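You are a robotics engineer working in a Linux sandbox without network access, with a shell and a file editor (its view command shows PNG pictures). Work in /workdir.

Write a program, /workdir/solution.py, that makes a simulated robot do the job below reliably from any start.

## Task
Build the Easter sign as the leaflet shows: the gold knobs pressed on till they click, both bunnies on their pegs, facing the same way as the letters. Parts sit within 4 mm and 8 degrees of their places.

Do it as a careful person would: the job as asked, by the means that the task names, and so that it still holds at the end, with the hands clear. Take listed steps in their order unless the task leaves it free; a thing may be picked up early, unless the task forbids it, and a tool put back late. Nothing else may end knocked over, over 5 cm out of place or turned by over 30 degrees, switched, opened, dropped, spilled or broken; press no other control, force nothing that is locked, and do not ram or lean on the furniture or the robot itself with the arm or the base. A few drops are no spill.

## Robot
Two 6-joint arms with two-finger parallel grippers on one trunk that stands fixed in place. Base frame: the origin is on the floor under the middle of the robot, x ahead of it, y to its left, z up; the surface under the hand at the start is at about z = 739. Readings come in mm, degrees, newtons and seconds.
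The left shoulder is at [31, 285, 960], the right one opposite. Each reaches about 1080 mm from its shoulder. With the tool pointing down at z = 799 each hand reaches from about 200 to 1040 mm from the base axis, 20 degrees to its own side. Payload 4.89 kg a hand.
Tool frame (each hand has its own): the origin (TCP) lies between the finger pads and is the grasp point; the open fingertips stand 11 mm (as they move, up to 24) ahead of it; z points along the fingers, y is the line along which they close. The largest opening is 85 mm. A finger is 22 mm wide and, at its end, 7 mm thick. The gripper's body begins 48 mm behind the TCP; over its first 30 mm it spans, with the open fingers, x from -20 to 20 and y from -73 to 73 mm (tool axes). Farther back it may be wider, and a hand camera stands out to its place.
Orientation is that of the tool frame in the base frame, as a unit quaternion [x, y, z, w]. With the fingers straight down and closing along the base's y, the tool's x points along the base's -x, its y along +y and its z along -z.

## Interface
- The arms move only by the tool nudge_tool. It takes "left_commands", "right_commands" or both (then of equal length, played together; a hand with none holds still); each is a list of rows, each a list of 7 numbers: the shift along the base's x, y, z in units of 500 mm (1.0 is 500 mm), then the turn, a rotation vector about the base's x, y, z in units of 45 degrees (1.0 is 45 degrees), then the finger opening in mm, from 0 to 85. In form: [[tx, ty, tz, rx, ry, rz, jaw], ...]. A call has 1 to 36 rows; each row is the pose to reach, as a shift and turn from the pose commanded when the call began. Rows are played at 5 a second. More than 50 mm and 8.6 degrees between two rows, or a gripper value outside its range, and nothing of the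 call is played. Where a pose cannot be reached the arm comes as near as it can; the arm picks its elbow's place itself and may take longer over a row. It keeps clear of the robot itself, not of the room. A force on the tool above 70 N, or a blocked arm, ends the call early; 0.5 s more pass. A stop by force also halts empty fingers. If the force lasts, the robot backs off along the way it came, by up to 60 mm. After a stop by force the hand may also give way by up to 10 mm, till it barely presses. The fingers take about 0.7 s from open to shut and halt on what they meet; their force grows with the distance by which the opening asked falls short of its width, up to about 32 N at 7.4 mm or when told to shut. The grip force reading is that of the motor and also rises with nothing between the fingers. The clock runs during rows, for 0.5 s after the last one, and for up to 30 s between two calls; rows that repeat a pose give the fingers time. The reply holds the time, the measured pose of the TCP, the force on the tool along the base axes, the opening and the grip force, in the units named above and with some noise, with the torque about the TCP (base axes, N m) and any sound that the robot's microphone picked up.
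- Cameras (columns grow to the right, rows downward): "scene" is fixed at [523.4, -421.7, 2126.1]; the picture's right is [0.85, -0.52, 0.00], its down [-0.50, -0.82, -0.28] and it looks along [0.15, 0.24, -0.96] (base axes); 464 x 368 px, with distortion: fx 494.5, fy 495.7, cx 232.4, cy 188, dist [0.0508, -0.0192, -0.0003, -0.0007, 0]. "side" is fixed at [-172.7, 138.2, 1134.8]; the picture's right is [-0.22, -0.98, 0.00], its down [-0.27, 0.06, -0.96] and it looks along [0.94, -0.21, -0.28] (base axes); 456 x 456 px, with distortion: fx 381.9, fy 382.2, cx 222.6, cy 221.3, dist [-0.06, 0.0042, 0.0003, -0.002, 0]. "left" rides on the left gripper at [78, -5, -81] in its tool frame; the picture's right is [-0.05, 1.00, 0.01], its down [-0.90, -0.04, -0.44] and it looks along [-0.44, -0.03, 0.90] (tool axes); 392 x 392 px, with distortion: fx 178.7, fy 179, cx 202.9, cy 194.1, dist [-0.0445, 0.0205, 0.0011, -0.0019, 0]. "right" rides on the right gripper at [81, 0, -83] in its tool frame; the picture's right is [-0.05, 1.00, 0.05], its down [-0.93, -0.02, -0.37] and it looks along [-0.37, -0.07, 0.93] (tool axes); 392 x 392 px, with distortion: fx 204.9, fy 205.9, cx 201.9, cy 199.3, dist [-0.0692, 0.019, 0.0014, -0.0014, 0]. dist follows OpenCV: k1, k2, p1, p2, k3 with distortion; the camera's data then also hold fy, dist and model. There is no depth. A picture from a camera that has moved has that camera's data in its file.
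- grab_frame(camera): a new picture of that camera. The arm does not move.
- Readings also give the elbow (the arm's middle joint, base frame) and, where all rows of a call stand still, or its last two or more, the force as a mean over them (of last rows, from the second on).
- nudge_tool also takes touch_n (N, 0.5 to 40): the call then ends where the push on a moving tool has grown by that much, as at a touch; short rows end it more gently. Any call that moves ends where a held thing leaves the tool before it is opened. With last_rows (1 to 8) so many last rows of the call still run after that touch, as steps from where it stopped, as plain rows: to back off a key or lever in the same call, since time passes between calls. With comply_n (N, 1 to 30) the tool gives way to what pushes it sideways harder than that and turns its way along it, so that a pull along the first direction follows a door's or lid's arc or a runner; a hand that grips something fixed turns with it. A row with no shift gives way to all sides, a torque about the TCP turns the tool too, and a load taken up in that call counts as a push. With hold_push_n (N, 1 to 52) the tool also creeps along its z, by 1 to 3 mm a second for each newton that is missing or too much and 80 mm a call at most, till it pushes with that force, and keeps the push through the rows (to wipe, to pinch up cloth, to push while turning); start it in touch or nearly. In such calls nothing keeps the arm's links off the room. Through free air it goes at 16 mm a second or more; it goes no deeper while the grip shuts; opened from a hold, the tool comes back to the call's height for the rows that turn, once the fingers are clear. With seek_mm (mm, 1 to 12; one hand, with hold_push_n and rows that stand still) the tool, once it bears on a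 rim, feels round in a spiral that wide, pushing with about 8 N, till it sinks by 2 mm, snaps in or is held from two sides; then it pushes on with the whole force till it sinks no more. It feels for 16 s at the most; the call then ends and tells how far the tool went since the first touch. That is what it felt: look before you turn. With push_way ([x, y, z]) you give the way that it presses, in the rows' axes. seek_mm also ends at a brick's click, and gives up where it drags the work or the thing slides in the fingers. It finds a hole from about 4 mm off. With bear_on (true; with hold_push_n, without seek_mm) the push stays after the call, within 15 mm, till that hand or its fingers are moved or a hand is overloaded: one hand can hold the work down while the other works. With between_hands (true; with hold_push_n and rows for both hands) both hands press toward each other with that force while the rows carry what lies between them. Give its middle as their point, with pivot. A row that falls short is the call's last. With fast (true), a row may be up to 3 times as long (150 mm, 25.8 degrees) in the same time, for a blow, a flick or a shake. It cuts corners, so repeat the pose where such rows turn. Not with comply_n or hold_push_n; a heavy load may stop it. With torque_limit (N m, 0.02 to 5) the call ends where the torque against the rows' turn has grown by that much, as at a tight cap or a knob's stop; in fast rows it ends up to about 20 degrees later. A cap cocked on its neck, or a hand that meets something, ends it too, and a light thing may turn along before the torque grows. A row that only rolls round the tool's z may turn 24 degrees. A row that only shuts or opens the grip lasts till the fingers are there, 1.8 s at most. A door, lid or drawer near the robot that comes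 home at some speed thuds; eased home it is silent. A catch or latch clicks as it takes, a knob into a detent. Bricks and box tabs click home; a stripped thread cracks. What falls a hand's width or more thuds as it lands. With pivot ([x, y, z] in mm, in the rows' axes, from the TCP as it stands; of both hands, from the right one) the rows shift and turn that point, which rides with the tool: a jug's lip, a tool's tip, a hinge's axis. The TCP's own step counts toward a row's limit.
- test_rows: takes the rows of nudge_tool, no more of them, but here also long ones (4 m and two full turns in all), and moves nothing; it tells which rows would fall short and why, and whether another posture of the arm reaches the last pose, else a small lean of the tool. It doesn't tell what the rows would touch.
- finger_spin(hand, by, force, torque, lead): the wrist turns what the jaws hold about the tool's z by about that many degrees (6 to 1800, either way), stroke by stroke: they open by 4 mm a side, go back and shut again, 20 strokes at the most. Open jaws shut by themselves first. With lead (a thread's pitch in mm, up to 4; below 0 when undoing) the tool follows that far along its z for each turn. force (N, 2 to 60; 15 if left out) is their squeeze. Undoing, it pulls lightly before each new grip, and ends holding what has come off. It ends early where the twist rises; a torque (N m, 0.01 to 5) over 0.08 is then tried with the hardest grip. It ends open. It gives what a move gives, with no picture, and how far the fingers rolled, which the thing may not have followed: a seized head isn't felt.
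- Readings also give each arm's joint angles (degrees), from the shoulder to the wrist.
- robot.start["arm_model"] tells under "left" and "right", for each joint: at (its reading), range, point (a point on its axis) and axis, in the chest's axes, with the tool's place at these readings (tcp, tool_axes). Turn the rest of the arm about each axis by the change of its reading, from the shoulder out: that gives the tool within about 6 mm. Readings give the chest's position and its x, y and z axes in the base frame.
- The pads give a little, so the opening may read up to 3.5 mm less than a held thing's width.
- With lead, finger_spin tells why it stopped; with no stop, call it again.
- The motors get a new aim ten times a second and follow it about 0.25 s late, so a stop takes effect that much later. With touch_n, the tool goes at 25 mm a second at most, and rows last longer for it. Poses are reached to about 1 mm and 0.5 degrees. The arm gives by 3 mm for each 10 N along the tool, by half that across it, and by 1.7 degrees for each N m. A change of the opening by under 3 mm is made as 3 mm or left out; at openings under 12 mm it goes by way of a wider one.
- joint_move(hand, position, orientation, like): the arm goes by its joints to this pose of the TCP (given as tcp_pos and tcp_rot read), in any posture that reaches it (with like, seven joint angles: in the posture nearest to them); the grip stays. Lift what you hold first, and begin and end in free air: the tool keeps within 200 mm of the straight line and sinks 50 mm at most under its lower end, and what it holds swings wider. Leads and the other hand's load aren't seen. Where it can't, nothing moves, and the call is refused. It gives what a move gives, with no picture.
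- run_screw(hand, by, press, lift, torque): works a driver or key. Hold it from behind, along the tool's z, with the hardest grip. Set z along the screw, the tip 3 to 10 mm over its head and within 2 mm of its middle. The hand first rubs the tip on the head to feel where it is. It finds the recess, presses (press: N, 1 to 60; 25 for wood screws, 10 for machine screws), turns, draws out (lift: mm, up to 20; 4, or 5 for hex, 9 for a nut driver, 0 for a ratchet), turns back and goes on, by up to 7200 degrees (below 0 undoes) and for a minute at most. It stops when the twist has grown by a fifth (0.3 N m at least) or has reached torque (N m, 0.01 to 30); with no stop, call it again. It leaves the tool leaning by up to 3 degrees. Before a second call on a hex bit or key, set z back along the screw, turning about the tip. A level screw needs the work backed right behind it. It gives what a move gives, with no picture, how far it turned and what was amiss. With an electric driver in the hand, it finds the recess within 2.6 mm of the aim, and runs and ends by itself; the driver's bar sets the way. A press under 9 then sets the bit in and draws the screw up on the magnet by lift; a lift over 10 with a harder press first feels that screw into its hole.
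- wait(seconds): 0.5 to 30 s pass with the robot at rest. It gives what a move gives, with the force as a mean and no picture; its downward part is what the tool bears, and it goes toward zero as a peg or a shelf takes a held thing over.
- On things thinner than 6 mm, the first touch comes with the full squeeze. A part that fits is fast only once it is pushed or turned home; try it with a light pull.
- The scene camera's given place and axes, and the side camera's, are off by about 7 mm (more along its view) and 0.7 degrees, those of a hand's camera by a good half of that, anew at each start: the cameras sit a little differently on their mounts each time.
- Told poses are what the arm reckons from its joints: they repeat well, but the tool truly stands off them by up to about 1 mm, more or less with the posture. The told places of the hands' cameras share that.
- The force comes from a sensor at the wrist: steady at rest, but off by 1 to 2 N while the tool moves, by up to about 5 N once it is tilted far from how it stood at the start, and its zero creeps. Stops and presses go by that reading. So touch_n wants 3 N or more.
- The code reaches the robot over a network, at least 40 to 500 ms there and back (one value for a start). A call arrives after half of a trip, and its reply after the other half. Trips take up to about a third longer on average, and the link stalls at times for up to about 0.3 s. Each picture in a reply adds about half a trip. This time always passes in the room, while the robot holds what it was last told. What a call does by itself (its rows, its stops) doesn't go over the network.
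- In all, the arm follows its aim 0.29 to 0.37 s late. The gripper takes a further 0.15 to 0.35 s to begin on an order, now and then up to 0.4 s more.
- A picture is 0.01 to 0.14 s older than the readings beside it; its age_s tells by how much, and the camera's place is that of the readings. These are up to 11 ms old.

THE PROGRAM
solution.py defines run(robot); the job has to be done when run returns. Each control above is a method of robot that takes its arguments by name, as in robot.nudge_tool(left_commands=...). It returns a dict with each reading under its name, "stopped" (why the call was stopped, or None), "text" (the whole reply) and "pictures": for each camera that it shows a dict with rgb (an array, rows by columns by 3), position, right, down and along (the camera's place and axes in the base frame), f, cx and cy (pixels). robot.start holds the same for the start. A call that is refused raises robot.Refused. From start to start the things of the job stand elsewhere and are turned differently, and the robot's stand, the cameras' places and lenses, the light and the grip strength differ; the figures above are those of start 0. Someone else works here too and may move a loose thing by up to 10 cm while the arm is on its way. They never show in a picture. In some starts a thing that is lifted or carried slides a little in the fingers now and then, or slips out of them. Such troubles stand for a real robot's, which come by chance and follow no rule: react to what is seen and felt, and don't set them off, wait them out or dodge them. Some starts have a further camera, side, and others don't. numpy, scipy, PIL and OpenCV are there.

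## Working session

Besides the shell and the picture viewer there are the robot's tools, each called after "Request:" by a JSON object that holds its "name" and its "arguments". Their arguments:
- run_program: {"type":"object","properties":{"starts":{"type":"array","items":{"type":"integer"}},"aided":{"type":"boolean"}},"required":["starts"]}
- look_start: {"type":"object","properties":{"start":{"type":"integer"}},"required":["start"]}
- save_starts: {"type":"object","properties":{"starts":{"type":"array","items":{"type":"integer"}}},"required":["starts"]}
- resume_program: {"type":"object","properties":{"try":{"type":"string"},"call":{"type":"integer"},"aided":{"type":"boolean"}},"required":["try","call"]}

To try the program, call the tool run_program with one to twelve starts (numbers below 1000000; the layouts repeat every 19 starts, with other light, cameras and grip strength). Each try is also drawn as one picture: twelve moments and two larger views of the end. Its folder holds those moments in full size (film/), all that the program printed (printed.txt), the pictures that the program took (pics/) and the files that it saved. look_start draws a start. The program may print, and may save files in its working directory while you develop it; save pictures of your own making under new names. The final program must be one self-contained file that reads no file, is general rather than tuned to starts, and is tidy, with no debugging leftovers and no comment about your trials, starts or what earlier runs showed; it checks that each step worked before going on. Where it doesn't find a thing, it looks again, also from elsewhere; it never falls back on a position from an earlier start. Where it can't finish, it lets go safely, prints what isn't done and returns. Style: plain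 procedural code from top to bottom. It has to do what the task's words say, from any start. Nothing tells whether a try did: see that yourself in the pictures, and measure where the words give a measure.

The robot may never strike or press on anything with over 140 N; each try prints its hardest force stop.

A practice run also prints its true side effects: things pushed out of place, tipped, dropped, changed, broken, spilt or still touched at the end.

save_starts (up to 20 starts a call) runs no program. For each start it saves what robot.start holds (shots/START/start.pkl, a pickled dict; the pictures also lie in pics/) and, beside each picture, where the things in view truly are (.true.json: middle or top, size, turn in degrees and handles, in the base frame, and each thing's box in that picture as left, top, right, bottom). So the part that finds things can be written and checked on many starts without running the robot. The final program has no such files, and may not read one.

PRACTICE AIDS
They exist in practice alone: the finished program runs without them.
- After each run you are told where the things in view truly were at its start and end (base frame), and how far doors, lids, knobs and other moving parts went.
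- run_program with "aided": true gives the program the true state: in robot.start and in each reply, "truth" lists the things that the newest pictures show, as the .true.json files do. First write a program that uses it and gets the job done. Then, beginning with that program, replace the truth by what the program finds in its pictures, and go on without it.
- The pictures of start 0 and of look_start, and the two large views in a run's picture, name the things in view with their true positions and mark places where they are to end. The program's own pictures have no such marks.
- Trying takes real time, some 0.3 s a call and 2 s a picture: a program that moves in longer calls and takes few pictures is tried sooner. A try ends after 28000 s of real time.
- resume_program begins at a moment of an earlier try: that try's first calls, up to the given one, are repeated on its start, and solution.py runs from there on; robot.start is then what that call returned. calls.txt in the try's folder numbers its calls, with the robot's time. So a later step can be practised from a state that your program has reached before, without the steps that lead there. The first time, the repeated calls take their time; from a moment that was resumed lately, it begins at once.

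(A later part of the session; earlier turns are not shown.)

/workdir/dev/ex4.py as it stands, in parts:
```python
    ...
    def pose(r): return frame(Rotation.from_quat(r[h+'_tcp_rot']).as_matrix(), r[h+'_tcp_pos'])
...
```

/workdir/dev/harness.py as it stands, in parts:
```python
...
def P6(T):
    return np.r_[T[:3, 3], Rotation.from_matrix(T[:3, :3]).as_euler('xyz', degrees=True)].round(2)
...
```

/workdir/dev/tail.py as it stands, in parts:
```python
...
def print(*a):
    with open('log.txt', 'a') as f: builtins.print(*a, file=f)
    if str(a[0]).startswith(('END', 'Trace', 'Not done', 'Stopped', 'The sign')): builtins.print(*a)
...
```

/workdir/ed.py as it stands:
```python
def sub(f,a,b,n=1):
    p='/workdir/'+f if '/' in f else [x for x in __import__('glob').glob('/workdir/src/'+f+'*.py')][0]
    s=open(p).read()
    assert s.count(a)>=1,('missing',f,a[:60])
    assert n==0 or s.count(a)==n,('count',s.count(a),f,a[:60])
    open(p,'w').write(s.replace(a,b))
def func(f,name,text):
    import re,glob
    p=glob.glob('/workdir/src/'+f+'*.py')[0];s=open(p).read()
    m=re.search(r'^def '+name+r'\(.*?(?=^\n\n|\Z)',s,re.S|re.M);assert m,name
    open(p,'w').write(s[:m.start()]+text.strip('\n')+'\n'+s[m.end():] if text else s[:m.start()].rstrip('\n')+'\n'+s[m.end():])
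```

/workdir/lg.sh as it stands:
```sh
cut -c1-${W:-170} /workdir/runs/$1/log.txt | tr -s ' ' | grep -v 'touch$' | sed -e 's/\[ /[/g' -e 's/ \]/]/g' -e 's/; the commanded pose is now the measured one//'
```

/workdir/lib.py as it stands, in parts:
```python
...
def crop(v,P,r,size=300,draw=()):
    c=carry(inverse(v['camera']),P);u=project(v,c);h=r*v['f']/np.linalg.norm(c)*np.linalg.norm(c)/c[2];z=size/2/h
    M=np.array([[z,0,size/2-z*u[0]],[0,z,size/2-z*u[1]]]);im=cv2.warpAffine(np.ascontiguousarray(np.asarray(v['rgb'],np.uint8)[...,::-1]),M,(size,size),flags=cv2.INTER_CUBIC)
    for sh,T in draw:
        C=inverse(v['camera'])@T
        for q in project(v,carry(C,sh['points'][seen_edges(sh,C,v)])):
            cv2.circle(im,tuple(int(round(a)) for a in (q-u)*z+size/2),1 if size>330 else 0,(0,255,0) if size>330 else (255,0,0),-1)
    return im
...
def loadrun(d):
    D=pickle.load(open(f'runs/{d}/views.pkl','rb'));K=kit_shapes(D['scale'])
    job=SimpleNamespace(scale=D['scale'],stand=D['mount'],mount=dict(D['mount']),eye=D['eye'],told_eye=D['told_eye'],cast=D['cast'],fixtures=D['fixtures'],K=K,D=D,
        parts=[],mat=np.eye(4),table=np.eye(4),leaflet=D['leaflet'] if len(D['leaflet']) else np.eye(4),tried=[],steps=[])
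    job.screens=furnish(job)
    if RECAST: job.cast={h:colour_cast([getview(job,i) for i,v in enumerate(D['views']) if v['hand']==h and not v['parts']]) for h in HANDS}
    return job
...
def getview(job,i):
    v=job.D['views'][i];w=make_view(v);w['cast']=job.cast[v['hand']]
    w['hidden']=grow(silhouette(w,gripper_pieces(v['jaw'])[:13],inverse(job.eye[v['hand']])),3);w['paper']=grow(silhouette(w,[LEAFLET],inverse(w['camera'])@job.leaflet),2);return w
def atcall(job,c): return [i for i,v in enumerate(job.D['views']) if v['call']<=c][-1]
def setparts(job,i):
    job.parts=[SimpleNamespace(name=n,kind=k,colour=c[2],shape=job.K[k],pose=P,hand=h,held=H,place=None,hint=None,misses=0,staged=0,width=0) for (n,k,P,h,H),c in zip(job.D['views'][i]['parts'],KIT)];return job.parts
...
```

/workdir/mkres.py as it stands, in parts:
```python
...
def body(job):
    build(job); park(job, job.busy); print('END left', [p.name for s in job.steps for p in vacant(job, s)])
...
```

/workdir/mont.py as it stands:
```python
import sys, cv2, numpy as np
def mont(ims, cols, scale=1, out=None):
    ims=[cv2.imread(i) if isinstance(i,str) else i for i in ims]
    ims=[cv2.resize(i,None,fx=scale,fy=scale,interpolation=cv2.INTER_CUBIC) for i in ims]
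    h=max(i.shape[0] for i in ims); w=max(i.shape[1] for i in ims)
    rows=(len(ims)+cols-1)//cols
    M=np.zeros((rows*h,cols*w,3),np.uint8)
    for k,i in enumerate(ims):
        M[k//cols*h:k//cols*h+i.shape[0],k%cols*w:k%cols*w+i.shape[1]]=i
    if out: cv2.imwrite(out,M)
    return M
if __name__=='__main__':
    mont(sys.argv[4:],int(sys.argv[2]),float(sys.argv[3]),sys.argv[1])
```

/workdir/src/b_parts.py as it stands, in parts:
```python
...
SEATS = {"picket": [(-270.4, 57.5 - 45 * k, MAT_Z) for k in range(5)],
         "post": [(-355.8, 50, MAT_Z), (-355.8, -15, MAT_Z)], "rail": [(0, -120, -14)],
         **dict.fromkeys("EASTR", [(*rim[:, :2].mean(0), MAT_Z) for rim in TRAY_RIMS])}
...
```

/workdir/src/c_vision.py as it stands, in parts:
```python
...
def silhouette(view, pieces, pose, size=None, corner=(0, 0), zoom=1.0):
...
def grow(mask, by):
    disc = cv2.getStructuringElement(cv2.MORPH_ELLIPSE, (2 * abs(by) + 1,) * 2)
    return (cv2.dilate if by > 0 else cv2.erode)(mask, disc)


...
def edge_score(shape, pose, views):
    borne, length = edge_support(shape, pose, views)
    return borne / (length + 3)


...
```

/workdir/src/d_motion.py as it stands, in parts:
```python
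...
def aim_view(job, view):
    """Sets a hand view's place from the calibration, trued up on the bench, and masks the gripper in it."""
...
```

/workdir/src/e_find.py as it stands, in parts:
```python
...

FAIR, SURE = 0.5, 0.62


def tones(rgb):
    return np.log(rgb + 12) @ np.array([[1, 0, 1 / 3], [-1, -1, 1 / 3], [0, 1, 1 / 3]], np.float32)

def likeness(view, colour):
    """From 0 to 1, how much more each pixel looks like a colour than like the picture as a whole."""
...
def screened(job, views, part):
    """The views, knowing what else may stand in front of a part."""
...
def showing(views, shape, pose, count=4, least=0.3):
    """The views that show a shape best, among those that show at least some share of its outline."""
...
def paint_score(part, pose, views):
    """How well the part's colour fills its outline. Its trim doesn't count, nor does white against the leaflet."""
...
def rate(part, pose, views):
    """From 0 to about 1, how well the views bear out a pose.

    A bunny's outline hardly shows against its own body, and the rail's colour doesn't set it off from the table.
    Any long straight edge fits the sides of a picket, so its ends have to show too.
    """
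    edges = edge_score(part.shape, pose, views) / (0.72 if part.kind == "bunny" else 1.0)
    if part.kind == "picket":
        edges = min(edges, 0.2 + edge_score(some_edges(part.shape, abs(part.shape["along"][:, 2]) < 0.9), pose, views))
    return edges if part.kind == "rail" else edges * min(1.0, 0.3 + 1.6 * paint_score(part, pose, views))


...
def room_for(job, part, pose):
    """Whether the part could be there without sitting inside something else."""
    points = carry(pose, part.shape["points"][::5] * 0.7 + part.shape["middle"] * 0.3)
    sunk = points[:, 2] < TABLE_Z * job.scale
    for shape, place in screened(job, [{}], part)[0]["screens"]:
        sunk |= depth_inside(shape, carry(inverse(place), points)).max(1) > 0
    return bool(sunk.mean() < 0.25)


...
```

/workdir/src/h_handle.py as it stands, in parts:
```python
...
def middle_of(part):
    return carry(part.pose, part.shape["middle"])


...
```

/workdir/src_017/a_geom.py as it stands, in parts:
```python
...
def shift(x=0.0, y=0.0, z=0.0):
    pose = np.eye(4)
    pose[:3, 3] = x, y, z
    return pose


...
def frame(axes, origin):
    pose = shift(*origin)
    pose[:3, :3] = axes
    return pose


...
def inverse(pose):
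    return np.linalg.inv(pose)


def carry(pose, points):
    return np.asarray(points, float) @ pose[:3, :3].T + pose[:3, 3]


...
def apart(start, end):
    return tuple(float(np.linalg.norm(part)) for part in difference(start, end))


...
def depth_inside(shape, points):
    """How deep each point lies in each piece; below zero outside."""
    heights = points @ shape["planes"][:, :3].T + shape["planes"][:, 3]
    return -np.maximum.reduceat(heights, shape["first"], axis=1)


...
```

Request:
{"name": "run_program", "arguments": {"starts": [50,66,58,60,61,63,65], "aided": true}}

```text
start 50: the program ran to its end; ended at 1208 s after 491 calls; force stops 0; side effects: none; picture: runs/020_start50/film.png
truly, at the start (base frame, mm): fence post middle [715.0, 424.0, 791.0], turned 6.0 degrees; fence post middle [656.0, 412.0, 791.0], turned 96.0 degrees; fence rail middle [626.0, 69.0, 765.0], turned -79.0 degrees; fence picket middle [738.0, 348.0, 805.0], turned -79.0 degrees; fence picket middle [697.0, 339.0, 805.0], turned -79.0 degrees; fence picket middle [656.0, 331.0, 805.0], turned -79.0 degrees; fence picket middle [615.0, 323.0, 805.0], turned -79.0 degrees; fence picket middle [574.0, 314.0, 805.0], turned -79.0 degrees; pink letter middle [666.0, -261.0, 779.0], turned -141.0 degrees; yellow letter middle [766.0, -153.0, 779.0], turned 102.0 degrees; green letter middle [931.0, -211.0, 772.0], turned 138.0 degrees; blue letter middle [895.0, -138.0, 772.0], turned -56.0 degrees; purple letter middle [648.0, -224.0, 779.0], turned -176.0 degrees; orange letter middle [698.0, -167.0, 779.0], turned -79.0 degrees; black bunny middle [579.0, 478.0, 771.0], turned -132.0 degrees; beige bunny middle [745.0, -333.0, 771.0], turned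 81.0 degrees
truly, at the end (base frame, mm): fence post middle [744.0, 218.0, 802.0], turned 12.0 degrees; fence post middle [793.0, -22.0, 802.0], turned 102.0 degrees; fence rail middle [768.0, 98.0, 829.0], turned -79.0 degrees; fence picket middle [759.0, 140.0, 817.0], turned -79.0 degrees; fence picket middle [751.0, 181.0, 817.0], turned -78.0 degrees; fence picket middle [768.0, 97.0, 817.0], turned -79.0 degrees; fence picket middle [776.0, 56.0, 817.0], turned -79.0 degrees; fence picket middle [785.0, 15.0, 817.0], turned -78.0 degrees; pink letter middle [692.0, 182.0, 790.0], turned -78.0 degrees; yellow letter middle [700.0, 143.0, 790.0], turned -79.0 degrees; green letter middle [708.0, 105.0, 790.0], turned -78.0 degrees; blue letter middle [715.0, 68.0, 790.0], turned 101.0 degrees; purple letter middle [723.0, 30.0, 790.0], turned -78.0 degrees; orange letter middle [731.0, -9.0, 790.0], turned -79.0 degrees; black bunny middle [688.0, 242.0, 802.0], turned 11.0 degrees; beige bunny middle [752.0, -67.0, 802.0], turned 12.0 degrees
The sign is built.
END calls 492 pics 162 robot time 1207.6 real 919

start 66: the program ran to its end; ended at 1207 s after 527 calls; force stops 0; side effects: none; picture: runs/020_start66/film.png
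truly, at the start (base frame, mm): fence post middle [706.0, 379.0, 794.0], turned 100.0 degrees; fence post middle [646.0, 368.0, 794.0], turned -75.0 degrees; fence rail middle [602.0, 8.0, 768.0], turned 95.0 degrees; fence picket middle [733.0, 302.0, 808.0], turned -80.0 degrees; fence picket middle [686.0, 294.0, 808.0], turned -80.0 degrees; fence picket middle [644.0, 286.0, 808.0], turned -80.0 degrees; fence picket middle [602.0, 279.0, 808.0], turned -80.0 degrees; fence picket middle [561.0, 271.0, 808.0], turned -80.0 degrees; pink letter middle [655.0, -330.0, 782.0], turned 8.0 degrees; yellow letter middle [846.0, -316.0, 782.0], turned 42.0 degrees; green letter middle [740.0, -330.0, 782.0], turned -131.0 degrees; blue letter middle [640.0, -280.0, 782.0], turned 0.0 degrees; purple letter middle [828.0, -269.0, 782.0], turned -79.0 degrees; orange letter middle [897.0, -229.0, 751.0], turned 92.0 degrees; black bunny middle [558.0, -177.0, 780.0], turned 128.0 degrees; beige bunny middle [507.0, 232.0, 780.0], turned -75.0 degrees
truly, at the end (base frame, mm): fence post middle [731.0, 170.0, 805.0], turned 101.0 degrees; fence post middle [775.0, -75.0, 805.0], turned -80.0 degrees; fence rail middle [753.0, 48.0, 833.0], turned 100.0 degrees; fence picket middle [745.0, 90.0, 819.0], turned -80.0 degrees; fence picket middle [737.0, 133.0, 819.0], turned -80.0 degrees; fence picket middle [752.0, 47.0, 819.0], turned -80.0 degrees; fence picket middle [760.0, 5.0, 819.0], turned -80.0 degrees; fence picket middle [767.0, -37.0, 819.0], turned -80.0 degrees; pink letter middle [678.0, 135.0, 793.0], turned -79.0 degrees; yellow letter middle [685.0, 96.0, 793.0], turned 100.0 degrees; green letter middle [692.0, 57.0, 793.0], turned -80.0 degrees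; blue letter middle [699.0, 18.0, 793.0], turned 100.0 degrees; purple letter middle [706.0, -21.0, 793.0], turned -80.0 degrees; orange letter middle [713.0, -60.0, 793.0], turned -80.0 degrees; black bunny middle [676.0, 196.0, 805.0], turned 11.0 degrees; beige bunny middle [732.0, -118.0, 805.0], turned 11.0 degrees
The sign is built.
END calls 528 pics 174 robot time 1207.2 real 915

start 58: the program ran to its end; ended at 2131 s after 850 calls; force stops 0; side effects: none; picture: runs/020_start58/film.png
truly, at the start (base frame, mm): fence post middle [716.0, 417.0, 798.0], turned 102.0 degrees; fence post middle [654.0, 404.0, 798.0], turned -169.0 degrees; fence rail middle [624.0, 56.0, 771.0], turned 106.0 degrees; fence picket middle [740.0, 337.0, 813.0], turned -78.0 degrees; fence picket middle [697.0, 328.0, 813.0], turned -78.0 degrees; fence picket middle [654.0, 319.0, 813.0], turned -78.0 degrees; fence picket middle [611.0, 310.0, 813.0], turned -78.0 degrees; fence picket middle [568.0, 302.0, 813.0], turned -78.0 degrees; pink letter middle [648.0, -314.0, 786.0], turned -61.0 degrees; yellow letter middle [873.0, -201.0, 786.0], turned 100.0 degrees; green letter middle [902.0, -148.0, 778.0], turned 152.0 degrees; blue letter middle [788.0, -264.0, 786.0], turned -80.0 degrees; purple letter middle [653.0, -225.0, 786.0], turned 21.0 degrees; orange letter middle [944.0, -222.0, 754.0], turned -78.0 degrees; black bunny middle [578.0, 418.0, 785.0], turned 119.0 degrees; beige bunny middle [581.0, -91.0, 785.0], turned 6.0 degrees
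truly, at the end (base frame, mm): fence post middle [747.0, 201.0, 810.0], turned 102.0 degrees; fence post middle [800.0, -50.0, 810.0], turned -168.0 degrees; fence rail middle [774.0, 76.0, 839.0], turned 102.0 degrees; fence picket middle [764.0, 120.0, 825.0], turned -78.0 degrees; fence picket middle [754.0, 163.0, 825.0], turned -78.0 degrees; fence picket middle [773.0, 76.0, 825.0], turned -78.0 degrees; fence picket middle [783.0, 32.0, 825.0], turned -78.0 degrees; fence picket middle [792.0, -11.0, 825.0], turned -78.0 degrees; pink letter middle [693.0, 163.0, 798.0], turned -78.0 degrees; yellow letter middle [701.0, 123.0, 798.0], turned -78.0 degrees; green letter middle [710.0, 83.0, 798.0], turned -78.0 degrees; blue letter middle [719.0, 43.0, 798.0], turned 102.0 degrees; purple letter middle [726.0, 3.0, 798.0], turned -79.0 degrees; orange letter middle [548.0, 29.0, 762.0], turned 72.0 degrees; black bunny middle [578.0, 418.0, 785.0], turned 119.0 degrees; beige bunny middle [581.0, -91.0, 785.0], turned 6.0 degrees
Trace [('build', 1801), ('install', 1740), ('locate', 1472), ('find_missing', 1427), ('survey', 795), ('photograph', 1857), ('photograph', 758), ('call', 1835)] ValueError: dev cap
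END calls 851 pics 333 robot time 2130.6 real 1914

start 60: the program ran to its end; ended at 1256 s after 500 calls; force stops 0; side effects: none; picture: runs/020_start60/film.png
truly, at the start (base frame, mm): fence post middle [754.0, 333.0, 786.0], turned 8.0 degrees; fence post middle [694.0, 331.0, 786.0], turned -178.0 degrees; fence rail middle [620.0, -23.0, 760.0], turned 101.0 degrees; fence picket middle [765.0, 254.0, 800.0], turned -88.0 degrees; fence picket middle [723.0, 253.0, 800.0], turned -88.0 degrees; fence picket middle [681.0, 251.0, 800.0], turned -88.0 degrees; fence picket middle [639.0, 249.0, 800.0], turned -88.0 degrees; fence picket middle [597.0, 247.0, 800.0], turned -88.0 degrees; pink letter middle [609.0, -328.0, 774.0], turned 154.0 degrees; yellow letter middle [831.0, -297.0, 766.0], turned -85.0 degrees; green letter middle [865.0, -344.0, 766.0], turned -17.0 degrees; blue letter middle [783.0, -244.0, 774.0], turned 92.0 degrees; purple letter middle [647.0, -325.0, 774.0], turned 92.0 degrees; orange letter middle [713.0, -247.0, 774.0], turned 92.0 degrees; black bunny middle [520.0, 148.0, 772.0], turned 124.0 degrees; beige bunny middle [516.0, -176.0, 772.0], turned 167.0 degrees
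truly, at the end (base frame, mm): fence post middle [750.0, 125.0, 797.0], turned 2.0 degrees; fence post middle [761.0, -121.0, 797.0], turned -177.0 degrees; fence rail middle [755.0, 2.0, 824.0], turned 93.0 degrees; fence picket middle [753.0, 45.0, 811.0], turned -87.0 degrees; fence picket middle [752.0, 88.0, 811.0], turned -88.0 degrees; fence picket middle [755.0, 2.0, 811.0], turned -87.0 degrees; fence picket middle [757.0, -41.0, 811.0], turned -87.0 degrees; fence picket middle [759.0, -84.0, 811.0], turned -87.0 degrees; pink letter middle [693.0, 97.0, 785.0], turned -88.0 degrees; yellow letter middle [695.0, 58.0, 785.0], turned 93.0 degrees; green letter middle [697.0, 19.0, 785.0], turned -87.0 degrees; blue letter middle [698.0, -20.0, 785.0], turned 92.0 degrees; purple letter middle [700.0, -59.0, 785.0], turned -88.0 degrees; orange letter middle [702.0, -99.0, 785.0], turned -88.0 degrees; black bunny middle [700.0, 158.0, 797.0], turned 3.0 degrees; beige bunny middle [713.0, -158.0, 797.0], turned 2.0 degrees
The sign is built.
END calls 501 pics 161 robot time 1256.3 real 967

start 61: the program ran to its end; ended at 1149 s after 505 calls; force stops 0; side effects: none; picture: runs/020_start61/film.png
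truly, at the start (base frame, mm): fence post middle [640.0, 356.0, 799.0], turned 94.0 degrees; fence post middle [572.0, 381.0, 799.0], turned -167.0 degrees; fence rail middle [492.0, 14.0, 772.0], turned -84.0 degrees; fence picket middle [652.0, 274.0, 814.0], turned -86.0 degrees; fence picket middle [609.0, 271.0, 814.0], turned -86.0 degrees; fence picket middle [566.0, 269.0, 814.0], turned -86.0 degrees; fence picket middle [522.0, 266.0, 814.0], turned -86.0 degrees; fence picket middle [479.0, 263.0, 814.0], turned -86.0 degrees; pink letter middle [751.0, -230.0, 779.0], turned 130.0 degrees; yellow letter middle [569.0, -373.0, 787.0], turned -81.0 degrees; green letter middle [495.0, -246.0, 787.0], turned -43.0 degrees; blue letter middle [684.0, -242.0, 787.0], turned 94.0 degrees; purple letter middle [717.0, -367.0, 787.0], turned -119.0 degrees; orange letter middle [776.0, -260.0, 765.0], turned 39.0 degrees; black bunny middle [391.0, 239.0, 786.0], turned -179.0 degrees; beige bunny middle [390.0, 14.0, 786.0], turned -81.0 degrees
truly, at the end (base frame, mm): fence post middle [641.0, 139.0, 811.0], turned 93.0 degrees; fence post middle [658.0, -115.0, 811.0], turned -176.0 degrees; fence rail middle [649.0, 12.0, 839.0], turned -86.0 degrees; fence picket middle [646.0, 56.0, 826.0], turned -86.0 degrees; fence picket middle [643.0, 101.0, 826.0], turned -86.0 degrees; fence picket middle [649.0, 12.0, 826.0], turned -86.0 degrees; fence picket middle [652.0, -32.0, 826.0], turned -86.0 degrees; fence picket middle [655.0, -77.0, 826.0], turned -86.0 degrees; pink letter middle [583.0, 109.0, 798.0], turned -86.0 degrees; yellow letter middle [586.0, 69.0, 798.0], turned 94.0 degrees; green letter middle [588.0, 29.0, 798.0], turned -86.0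 degrees; blue letter middle [590.0, -12.0, 798.0], turned 94.0 degrees; purple letter middle [594.0, -52.0, 798.0], turned -86.0 degrees; orange letter middle [596.0, -93.0, 798.0], turned -86.0 degrees; black bunny middle [587.0, 173.0, 811.0], turned 4.0 degrees; beige bunny middle [608.0, -156.0, 811.0], turned 3.0 degrees
The sign is built.
END calls 506 pics 166 robot time 1149.2 real 902

start 63: the program ran to its end; ended at 1433 s after 647 calls; force stops 0; side effects: none; picture: runs/020_start63/film.png
truly, at the start (base frame, mm): fence post middle [796.0, 424.0, 798.0], turned 98.0 degrees; fence post middle [732.0, 415.0, 798.0], turned 103.0 degrees; fence rail middle [664.0, 58.0, 771.0], turned 109.0 degrees; fence picket middle [815.0, 341.0, 813.0], turned -82.0 degrees; fence picket middle [773.0, 335.0, 813.0], turned -81.0 degrees; fence picket middle [726.0, 329.0, 813.0], turned -82.0 degrees; fence picket middle [682.0, 323.0, 813.0], turned -82.0 degrees; fence picket middle [638.0, 317.0, 813.0], turned -82.0 degrees; pink letter middle [924.0, -238.0, 785.0], turned -50.0 degrees; yellow letter middle [705.0, -216.0, 785.0], turned -72.0 degrees; green letter middle [961.0, -195.0, 777.0], turned -86.0 degrees; blue letter middle [823.0, -275.0, 785.0], turned 98.0 degrees; purple letter middle [812.0, -196.0, 785.0], turned -82.0 degrees; orange letter middle [698.0, -272.0, 785.0], turned -10.0 degrees; black bunny middle [636.0, -178.0, 784.0], turned -51.0 degrees; beige bunny middle [630.0, 382.0, 784.0], turned -169.0 degrees
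truly, at the end (base frame, mm): fence post middle [813.0, 203.0, 810.0], turned 98.0 degrees; fence post middle [849.0, -58.0, 810.0], turned 97.0 degrees; fence rail middle [831.0, 72.0, 839.0], turned 98.0 degrees; fence picket middle [818.0, 163.0, 825.0], turned -82.0 degrees; fence picket middle [825.0, 118.0, 825.0], turned -82.0 degrees; fence picket middle [830.0, 72.0, 825.0], turned -82.0 degrees; fence picket middle [837.0, 27.0, 825.0], turned -82.0 degrees; fence picket middle [843.0, -18.0, 825.0], turned -82.0 degrees; pink letter middle [755.0, 168.0, 797.0], turned -82.0 degrees; yellow letter middle [762.0, 125.0, 797.0], turned 98.0 degrees; green letter middle [766.0, 85.0, 797.0], turned -82.0 degrees; blue letter middle [773.0, 43.0, 797.0], turned -82.0 degrees; purple letter middle [778.0, 2.0, 797.0], turned -82.0 degrees; orange letter middle [784.0, -39.0, 797.0], turned -82.0 degrees; black bunny middle [755.0, 232.0, 810.0], turned 9.0 degrees; beige bunny middle [802.0, -103.0, 810.0], turned 7.0 degrees
The sign is built.
END calls 648 pics 208 robot time 1433.1 real 1145

start 65: the program ran to its end; ended at 1441 s after 559 calls; force stops 0; side effects: none; picture: runs/020_start65/film.png
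truly, at the start (base frame, mm): fence post middle [732.0, 153.0, 786.0], turned 82.0 degrees; fence post middle [670.0, 161.0, 786.0], turned -103.0 degrees; fence rail middle [527.0, -181.0, 760.0], turned 84.0 degrees; fence picket middle [728.0, 72.0, 801.0], turned -98.0 degrees; fence picket middle [685.0, 78.0, 801.0], turned -98.0 degrees; fence picket middle [643.0, 84.0, 801.0], turned -98.0 degrees; fence picket middle [600.0, 89.0, 801.0], turned -98.0 degrees; fence picket middle [558.0, 95.0, 801.0], turned -98.0 degrees; pink letter middle [732.0, -493.0, 743.0], turned -71.0 degrees; yellow letter middle [463.0, -423.0, 774.0], turned 86.0 degrees; green letter middle [646.0, -508.0, 774.0], turned -100.0 degrees; blue letter middle [701.0, -565.0, 767.0], turned 122.0 degrees; purple letter middle [713.0, -459.0, 767.0], turned 102.0 degrees; orange letter middle [459.0, -480.0, 774.0], turned 83.0 degrees; black bunny middle [717.0, 236.0, 766.0], turned 131.0 degrees; beige bunny middle [471.0, -91.0, 773.0], turned -8.0 degrees
truly, at the end (base frame, mm): fence post middle [690.0, -56.0, 798.0], turned 82.0 degrees; fence post middle [656.0, -305.0, 798.0], turned -98.0 degrees; fence rail middle [673.0, -180.0, 826.0], turned 82.0 degrees; fence picket middle [679.0, -137.0, 813.0], turned -98.0 degrees; fence picket middle [684.0, -93.0, 813.0], turned -98.0 degrees; fence picket middle [673.0, -180.0, 813.0], turned -98.0 degrees; fence picket middle [667.0, -224.0, 813.0], turned -98.0 degrees; fence picket middle [660.0, -268.0, 813.0], turned 82.0 degrees; pink letter middle [628.0, -74.0, 786.0], turned -98.0 degrees; yellow letter middle [622.0, -113.0, 786.0], turned -98.0 degrees; green letter middle [617.0, -152.0, 786.0], turned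 -98.0 degrees; blue letter middle [611.0, -193.0, 786.0], turned -98.0 degrees; purple letter middle [606.0, -232.0, 786.0], turned -98.0 degrees; orange letter middle [601.0, -272.0, 786.0], turned -98.0 degrees; black bunny middle [645.0, -14.0, 798.0], turned -9.0 degrees; beige bunny middle [601.0, -334.0, 798.0], turned -8.0 degrees
The sign is built.
END calls 560 pics 180 robot time 1441.2 real 1083
```

```bash
cd /workdir; python3 sm.py 020_ | grep -v 'heard: snap | stopped\|END calls\|sign is built' | uniq | cut -c1-150 | head -120
```

```text
== 020_start50
  rail#123 refit knob True 0.04 [3.1 0.]
  rail#123 search knob 0.77 [97.32 -248.89 -31.98 0. 0. 0.] 151
== 020_start58
  picket#276 hold 284 [(0.66, [3.4, -0.3, 2.1, -0.0]), (0.67, [4.0, -0.3, 2.5, -0.7])] False
  picket#276 short 0 [0.58 -0.27 74.29 -0.09 -0.14 0.21] [0.12 0.08 1.7]
  picket#276 hold 287 [(0.65, [-4.1, 0.4, 0.0, -0.0]), (0.66, [-4.8, 0.4, 0.0, 0.5])] False
  purple#393 refit orange R True 0.45 [0.9 0.3]
  orange#414 still orange R 1 0.12 [1.4 0.8]
  orange#414 refit orange R True 0.04 [1.8 3.]
  orange#414 search orange R 0.8 [394.06 140.16 -27.11 -90.14 -0.92 3.62] 422
  orange#426 refit orange R True 0.31 [1. 0.4]
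  orange#426 search orange R 0.4 [-101.79 -59.12 0.05 88.49 -15.8 88.27] 443
  orange#426 search orange R 0.23 [15.13 -168.95 -19.19 -89.55 1.43 150.08] 451
  orange#426 search orange R 0.44 [-99.49 54.89 36.33 179.59 19.03 14.36] 485
  orange#426 search orange R 0.25 [-111.77 2.19 -10.13 15.18 15.47 0.11] 492
  orange#426 search orange R 0.27 [115.57 -27.05 42.82 -174.8 16.87 2.71] 529
  orange#426 search orange R 0.27 [14.61 -169.33 -17.87 -89.97 2.26 150.26] 563
  orange#426 search orange R 0.4 [14.77 -169.19 -18.31 -90.45 1.14 150.24] 597
  orange#426 search orange R 0.34 [14.65 -169.36 -18.63 -90.55 -2.28 150.32] 604
  orange#426 search orange R 0.36 [14.63 -169.38 -18.58 -90.71 -2.41 150.2] 610
  orange#426 search orange R 0.28 [127.07 53.92 -11.29 0.91 -4.55 -24.74] 643
  orange#426 search orange R 0.47 [14.99 -169.46 -18.86 -90.14 0.6 150.37] 650
  orange#426 search orange R 0.73 [14.88 -169.23 -18.93 -91.27 0.89 150.22] 657
  orange#426 refit orange R True 0.3 [1. 1.6]
  orange#426 search orange R 0.43 [30.23 -59.67 0.26 92.28 -12.22 90.5] 662
  orange#426 search orange R 0.23 [14.68 -168.59 -18.42 -90.58 0.59 150.72] 669
  orange#426 search orange R 0.42 [14.82 -169.24 -18.4 -90.29 0.95 150.2] 705
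  orange#426 search orange R 0.31 [14.59 -169.42 -18.7 -90.47 -2.25 150.36] 712
  orange#426 search orange R 0.35 [14.73 -169.36 -18.91 -90.49 -1.73 150.02] 718
  orange#426 search orange R 0.26 [116.21 -27.75 43.58 -174.04 17.37 1.57] 751
  orange#426 search orange R 0.51 [14.9 -169.41 -18.92 -90.19 0.69 150.51] 758
  orange#426 refit orange R True 0.31 [0.7 0.8]
  orange#426 search orange R 0.4 [-95.15 -58.67 0.11 88.62 -16.4 87.72] 762
  orange#426 search orange R 0.24 [15.39 -169.08 -19.28 -89.22 1.01 149.75] 768
  orange#426 search orange R 0.45 [-100.46 54.75 37.87 179.28 16.08 13.13] 801
  orange#426 search orange R 0.24 [-111.06 2.37 -9.98 15.43 14.92 0.77] 810
  orange#426 search orange R 0.28 [132.69 54.41 17.75 -144.45 -60.18 136.7] 843
  orange#426 Trace [('build', 1801), ('install', 1740), ('locate', 1472), ('find_missing', 1427), ('survey', 795), ('photograph', 1857), ('phot
== 020_start60
   search blue T 0.32 [244.42 48.31 82.7 176.77 2.68 179.56] 81
  knob#190 => [1.2 0.35 -3.16 0.22 -0.13 -0.29] False
== 020_start61
   search blue T 0.38 [254.75 51.27 43.34 177.68 2.17 -171.46] 67
  picket#241 hold 250 [(0.73, [1.7, -0.1, 1.2, -0.0]), (0.73, [2.0, -0.1, 0.8, -0.2])] False
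  picket#241 short 0 [-0.52 -0.08 6.08 0.04 -0.01 -0.04] [0.48 -0.33 0.7]
  picket#241 firm 6.07894878814902
== 020_start63
  post#96 #104 heard: thud | stopped in row 17 (left hand): the held thing left the tool
  post#96 Trouble: the left hand was held up: stopped in row 17 (left hand): the held thing left the tool; the commanded pose is now the mea
  post#96 search post 0.7 [-74.35 14.58 0.51 0.09 0.4 90.52] 114
  knob#203 short 0 [0.53 -0.02 11.09 -0.08 -0.15 -0.12] [0.67 -1.71 0.2]
  knob#203 hold 214 [(0.38, [-1.2, 0.0, 0.3, -0.0]), (0.38, [-1.2, 0.0, 0.3, -0.0])] True
  knob#203 short 0 [0.47 -0.1 4.36 -0.08 -0.15 -0.13] [0.5 -0.07 0.1]
  knob#203 => [-1.26 0.26 5.29 0. 0. -120.] False
  knob#228 short 0 [0.02 -0.49 5.56 0.11 0.16 0.17] [0.92 -0.63 0.4]
  knob#228 => [-0.62 -1.4 5.36 0. 0. -120.] False
  knob#250 short 0 [0.74 -0.4 10.76 -0.19 -0.39 -0.08] [0.5 -1.48 0.9]
  knob#250 hold 261 [(0.49, [-1.2, 0.2, 0.7, 0.0]), (0.49, [-1.2, 0.2, 0.7, 0.0])] True
  knob#250 short 0 [-0.01 -0.11 9.78 0.06 -0.1 -0.17] [1.15 -0.46 0.8]
  knob#250 hold 264 [(0.59, [-0.6, 0.1, 0.4, 0.0]), (0.59, [-0.6, 0.1, 0.4, 0.0])] True
  knob#250 short 2 [-2.3 -0.1 9.49 -0.08 -0.32 -0.05] [0.63 -1.3 -0.3]
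  knob#250 hold 267 [(0.51, [1.1, 0.2, -0.6, 0.0]), (0.51, [1.1, 0.2, -0.6, 0.0])] True
  knob#250 short 2 [1.11 0.02 10.72 -0.15 -0.27 -0.11] [0.74 -0.51 0.3]
  knob#250 hold 270 [(0.39, [-4.2, -0.0, 2.5, 0.0]), (0.39, [-3.7, -0.1, 2.2, -0.0])] False
  knob#250 short 1.8 [0.05 1.71 8.27 0.12 -0.24 -0.17] [0.42 -1.37 -0.4]
  knob#250 hold 273 [(0.57, [5.5, 0.2, -3.2, -0.0]), (0.56, [5.3, 0.3, -3.1, -0.0])] False
  knob#250 short 1.8 [-0.4 -1.41 11.17 0.01 -0.08 -0.06] [0.61 -0.69 0.8]
  knob#250 hold 276 [(0.39, [-2.9, 0.1, 1.7, -0.0]), (0.38, [-2.0, 0.2, 1.2, 0.0])] False
  knob#250 short 4 [-3.45 -0.56 7.22 -0.05 0.05 -0.06] [0.91 -1.44 -1.2]
  knob#250 hold 279 [(0.71, [5.5, 0.2, -3.2, -0.0]), (0.71, [5.4, 0.2, -3.1, -0.0])] False
  knob#250 short 4 [3.94 0.2 13.05 -0.06 -0.2 0.06] [0.64 -0.49 0.3]
  knob#250 hold 282 [(0.19, [-6.8, 0.1, 4.0, -0.0]), (0.17, [-0.9, -0.2, 0.5, -0.0])] False
  knob#250 hold 284 [(0.67, [-2.4, 0.2, -2.1, 0.0]), (0.7, [-1.6, 0.2, -3.0, 0.0])] False
  knob#250 Trouble: the knob didn't go in
  knob#250 refit knob True 0.34 [3.1 120.3]
  knob#250 search knob 0.85 [54.88 -194.97 -25.61 0. 0. 0.] 298
  picket#386 short 0 [-0.38 -0.09 6.26 -0.11 -0.04 -0.02] [0.04 -0.41 1.5]
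  picket#386 firm 6.258820417676503
  picket#410 refit picket True 0.52 [0.9 0.6]
== 020_start65
  picket#212 firm 3.992585306779347
  picket#280 #286 stopped in row 11 (right hand): the held thing left the tool
  picket#280 Trouble: the picket has slipped
  picket#280 search picket 0.87 [-262.34 -113.41 8.59 178.34 -77.55 -0.52] 296
  picket#302 short 0 [0.18 0.56 74.19 0.14 0.24 0.14] [-0.19 -0.83 2.7]
  picket#302 short 0 [-0.38 0.37 73.48 0.12 0.24 0.12] [-0.15 -1.13 2.6]
  picket#302 short 2 [-2.17 -0.09 73.37 0.1 0.24 0.11] [-0.06 -1.02 2.7]
  picket#302 short 2 [0.33 -0.18 13.29 0.16 0.17 0.07] [-0.4 -0.76 2.2]
  picket#302 firm 13.138281654512184
  picket#302 => [-2.57 -0.43 13.91 0.25 2.5 -0.63] False
  black#509 hold 517 [(0.29, [-0.2, 1.2, -0.2, 0.0]), (0.29, [-0.5, 1.2, 0.8, -1.2])] False
  black#509 firm 3.1423218787307476
== 020_start66
  orange#442 refit orange R True 0.24 [1. 0.1]
  orange#442 search orange R 0.31 [34.8 -53.75 13.53 -151.27 -85.58 -30.38] 460
  orange#442 search orange R 0.39 [127.35 -50.97 -13.4 -1.61 2.48 -179.83] 466
  orange#442 search orange R 0.73 [98.38 -23.88 -12.58 0.28 0.17 0.23] 472
```

```bash
cd /workdir; export OMP_NUM_THREADS=1 OPENBLAS_NUM_THREADS=1; rm -f v/a.png; cat > t38.py <<'E'
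# t38.py name RUN:call:x,y,z,r,p,y ...
from lib import *
ims=[]
for a in sys.argv[2:]:
    d,c,q=a.split(':');job=loadrun(d);q=eval(q);pose=frame(Rotation.from_euler('xyz',q[3:],degrees=True).as_matrix(),q[:3])
    i=atcall(job,int(c));setparts(job,max(i,40))
    p=[p for p in job.parts if sys.argv[1] in p.name][0]
    for v in screened(job,[getview(job,i-1),getview(job,i)],p):
        L=likeness(v,p.colour);m=grow(silhouette(v,p.shape['pieces'][1:],inverse(v['camera'])@pose),-1)>0
        print(d,v['call'],round(edge_score(p.shape,pose,[v]),2),round(paint_score(p,pose,[v]),2),v['cast'],np.median(v['tones'][m],axis=0),np.median(v['smooth'][m],axis=0),np.median(v['common'][m]))
        ims.append(crop(v,carry(pose,p.shape['middle']),90,300))
        w=dict(v,rgb=np.dstack([255*L]*3));ims.append(crop(w,carry(pose,p.shape['middle']),90,300))
mont(ims,4,1,'v/a.png')
E
python3 t38.py orange 020_start58:443:14.88,-169.23,-18.93,-91.27,0.89,150.22 020_start66:460:98.38,-23.88,-12.58,0.28,0.17,0.23
```

```text
020_start58 440 0.68 0.07 [ 0.01 -0.11  0.14] [ 0.27 -0.31  5.07] [245.56 181.56 114.52] 1.5895751940609983
020_start58 442 0.63 0.04 [ 0.01 -0.11  0.14] [ 0.27 -0.3   5.11] [251.8  187.63 119.51] 1.468924466246172
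020_start66 457 0.71 0.03 [-0.05 -0.09 -0.1 ] [ 0.38 -1.58  4.15] [118.49  81.77   3.42] 0.1942285141991161
020_start66 459 0.71 0.0 [-0.05 -0.09 -0.1 ] [ 0.39 -1.63  4.01] [98.21 66.98  1.67] 0.37408081799429693
```

View /workdir/v/a.png

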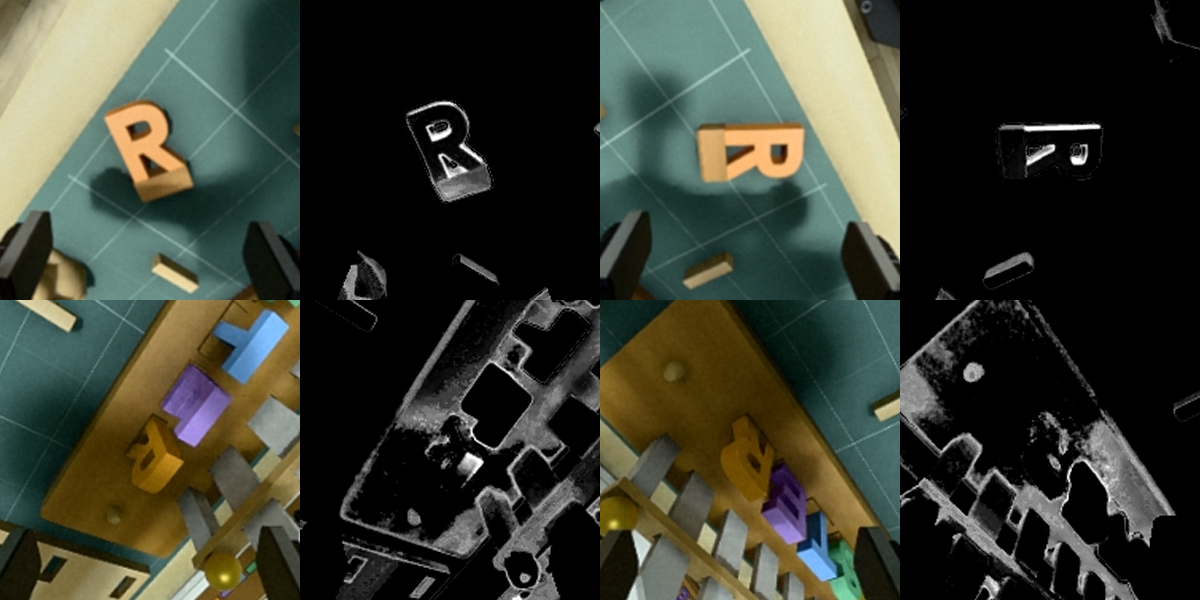

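```bash
cd /workdir && export OMP_NUM_THREADS=1 OPENBLAS_NUM_THREADS=1; rm -f v/a.png; head -4 runs/020_start60/log.txt runs/020_start61/log.txt | cut -c1-150; cat > t39.py <<'E'
from lib import *
ims=[]
for d in ('020_start60','020_start61'):
    job=loadrun(d);V=job.D['views'];first=next(i for i,v in enumerate(V) if v['parts'])
    setparts(job,first+12);p=job.parts[3];T=p.pose;print(P6(T))
    for q in job.parts[3:]: q.pose=None
    W=screened(job,[aim_view(job,getview(job,i)) for i in range(first)],p)
    near=showing(W,p.shape,T,5);print([(v['call'],round(edge_score(p.shape,T,[v]),2),round(paint_score(p,T,[v]),2)) for v in near],room_for(job,p,T))
    for s in SEATS['T']:
        S=shift(*np.multiply(s,job.scale))
        if apart(S,T)[0]<20: print('seat',P6(S),room_for(job,p,S),rate(p,S,near))
    ims+=[crop(v,carry(T,p.shape['middle']),70,260,[(p.shape,T)]) for v in near]
mont(ims,5,1,'v/a.png')
E
python3 t39.py
```

```text
==> runs/020_start60/log.txt <==
   #14 stopped in row 8 (left hand): touch
   #62 stopped in row 9 (right hand): touch
   search blue T 0.32 [244.42  48.31  82.7  176.77   2.68 179.56] 81
   search blue T 0.56 [239.49  62.48 -22.35  12.02   7.48   1.29] 87

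==> runs/020_start61/log.txt <==
   #14 stopped in row 8 (left hand): touch
   #48 stopped in row 8 (right hand): touch
   search blue T 0.38 [ 254.75   51.27   43.34  177.68    2.17 -171.46] 67
   refit post True 0.74 [0.4 0.2]
[239.49  62.48 -22.35  12.02   7.48   1.29]
[(76, np.float64(0.34), np.float32(0.75)), (74, np.float64(0.37), np.float32(0.85)), (78, np.float64(0.53), np.float32(0.97)), (80, np.float64(0.42), np.float32(0.98)), (72, np.float64(0.46), np.float32(0.97))] True
seat [246.91  51.19 -24.2    0.     0.     0.  ] False 0.7014238495546589
[ 256.15   53.6   -24.81   -0.36    0.13 -179.98]
[(64, np.float64(0.66), np.float32(0.98)), (62, np.float64(0.7), np.float32(0.63)), (66, np.float64(0.7), np.float32(0.98)), (58, np.float64(0.75), np.float32(0.98)), (60, np.float64(0.72), np.float32(0.73))] True
seat [256.15  53.1  -25.1    0.     0.     0.  ] False 0.7151981275611669
```

View /workdir/v/a.png

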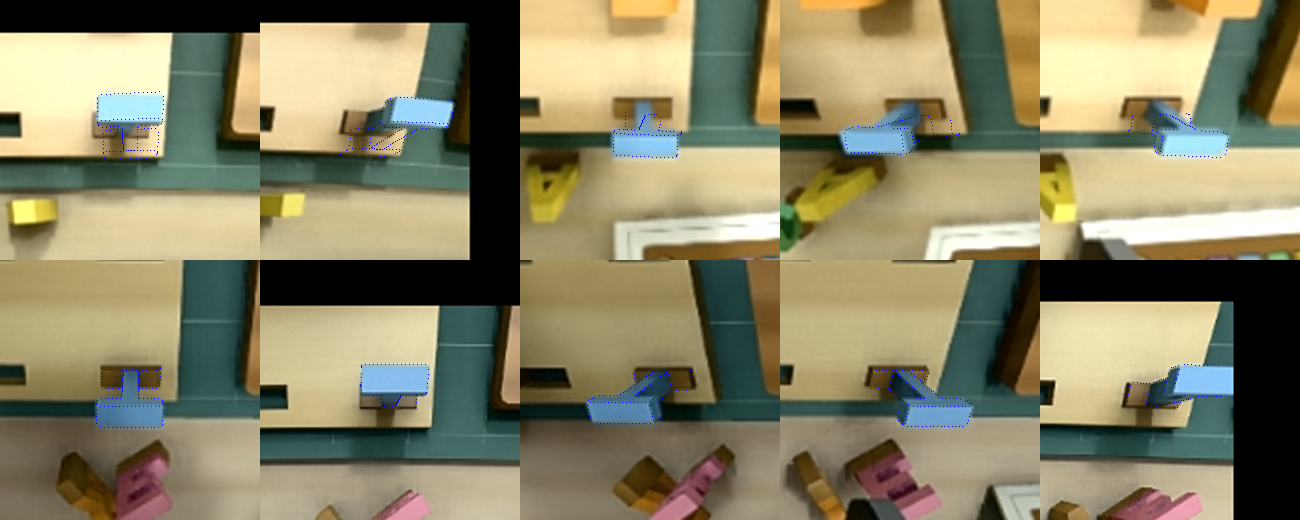

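```bash
cd /workdir && export OMP_NUM_THREADS=1 OPENBLAS_NUM_THREADS=1; rm -f v/a.png; cat > e6.py <<'E'
from ed import *
sub('e_','''        sunk |= depth_inside(shape, carry(inverse(place), points)).max(1) > 0
''','''        local = carry(inverse(place), points)
        solid = depth_inside(shape, local).max(1) > 0
        for rim in shape["rims"]:
            solid &= (np.clip(local, rim.min(0), rim.max(0)) != local)[:, :2].any(1)
        sunk |= solid
''')
sub('e_','''    return edges if part.kind == "rail" else edges * min(1.0, 0.3 + 1.6 * paint_score(part, pose, views))
''','''    return edges * min(1.0, BY_OUTLINE.get(part.kind, 0.3) + 1.6 * paint_score(part, pose, views))
''')
sub('e_','''    A bunny's outline hardly shows against its own body, and the rail's colour doesn't set it off from the table.
''','''    A bunny's outline hardly shows against its own body.
''')
sub('e_','''FAIR, SURE = 0.5, 0.62
''','''FAIR, SURE = 0.5, 0.62

# How far the outline alone vouches for the parts whose colour, in glare or shade, is much like that of the wood.
BY_OUTLINE = {"rail": 1.0, "R": 0.85, "A": 0.7}
''')
E
python3 e6.py; sh lg.sh 020_start63 | awk '/knob.*# /{f=1} f' | head -32 | cut -c1-130; python3 - <<'E'
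from lib import *
job=loadrun('020_start63');V=job.D['views'];ims=[]
print([(v['call'],v['hand'][0]) for v in V if 190<v['call']<262])
def show(c,P,r=30,T=None):
    v=getview(job,atcall(job,c));im=crop(v,P,r,250,[(job.K['knob'],T)] if T is not None else []);cv2.putText(im,str(v['call']),(5,20),0,.6,(0,0,255),2);ims.append(im)
setparts(job,atcall(job,207));p=[p for p in job.parts if p.kind=='knob' and p.pose[2,3]<0]
for q in p: print(P6(q.pose))
i=atcall(job,202);P=min(p,key=lambda q:np.linalg.norm(q.pose[:3,3]-V[i]['tool'][:3,3]))
for k in range(i-3,i+1): show(V[k]['call'],middle_of(P))
for c in (211,214):
    setparts(job,atcall(job,c));q=[q for q in job.parts if q.hand][0];T=V[atcall(job,c)]['tool']@q.held;show(c,T[:3,3],40);G=T[:3,3]*(1,1,0)+(0,0,75)
for c in (221,223,225,227,245,249): show(c,G)
mont(ims,6,1,'v/a.png')
E
```

```text
knob left 25 True [-255.28 -171.05 -25.61 0. 0. 0.] # 170
 still knob 1 0.84 [0.3 0.]
 still knob 1 0.79 [0.5 0.]
 gap 0.1 [0.56 0.54 1.11] [0.1 -0.34 -0.51 -0.04 0.08 -0.11]
 hold 178 [(0.68, [0.1, 0.2, 0.1, 0.0]), (0.69, [0.5, 0.2, -0.4, 0.0])] False
 short 0 [-0.52 0.26 1.69 -0.11 0.14 -0.03] [-0.37 -1.26 1.1]
 push 22 [-130.26 31.54 88.73 -179.94 15.63 -89.91] [-0.56 -1.53 16.46]
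 refit knob True 0.74 [2.2 89.9]
 => [-0.63 0.1 1.98 0. 0. 90.] True
 push 20 [-130.56 37.86 106.41 -179.83 0.39 -103.87] [0.1 -0.49 15.89]
 #192 heard: snap
 push 35 [-130.27 38.52 105.31 -179.85 0.73 -103.87] [0.01 -1.42 31.53]
 refit knob True 0.72 [1. 0.]
knob right 38 True [-40.46 -249.36 -31.9 0. 0. 0.] # 203
 still knob 1 0.73 [0.7 0.]
 still knob 1 0.7 [1.3 0.1]
 gap 0.3 [-0.52 -0.62 1.68] [0.38 0.69 -1.18 0.08 -0.07 0.08]
 hold 211 [(0.59, [0.0, 0.1, 0.0, 0.0]), (0.64, [1.1, 0.2, -1.1, -0.0])] False
 short 0 [0.53 -0.02 11.09 -0.08 -0.15 -0.12] [0.67 -1.71 0.2]
 hold 214 [(0.38, [-1.2, 0.0, 0.3, -0.0]), (0.38, [-1.2, 0.0, 0.3, -0.0])] True
 short 0 [0.47 -0.1 4.36 -0.08 -0.15 -0.13] [0.5 -0.07 0.1]
 push 22 [134.26 31.06 91.84 -179.76 16.02 -60.05] [0.55 -1.42 15.26]
 refit knob True 0.77 [4.6 119.9]
 => [-1.26 0.26 5.29 0. 0. -120.] False
 refit knob True 0.76 [0.1 0.]
knob right 42 True [131.45 34.49 67.85 0. 0. 0.] # 228
 still knob 1 0.72 [0.5 0.]
 still knob 1 0.69 [0.9 0.]
 gap 0.3 [-0.22 -0.17 0.2] [0.23 0.75 0.3 -0.08 0.15 0.15]
 hold 236 [(0.63, [-0.4, 0.3, -0.3, 0.0]), (0.67, [0.8, 0.3, -1.6, 0.0])] False
 short 0 [0.02 -0.49 5.56 0.11 0.16 0.17] [0.92 -0.63 0.4]
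 push 22 [136.67 29.05 87.31 -179.68 30.81 -59.65] [1.93 -1.03 14.35]
[(196, 'r'), (198, 'r'), (200, 'r'), (202, 'r'), (205, 'r'), (207, 'r'), (211, 'r'), (214, 'r'), (221, 'r'), (223, 'r'), (225, 'r'), (227, 'r'), (230, 'r'), (232, 'r'), (236, 'r'), (243, 'r'), (245, 'r'), (247, 'r'), (249, 'r'), (252, 'r'), (254, 'r'), (258, 'r'), (261, 'r')]
[ -40.46 -249.36  -31.9     0.      0.      0.  ]
```

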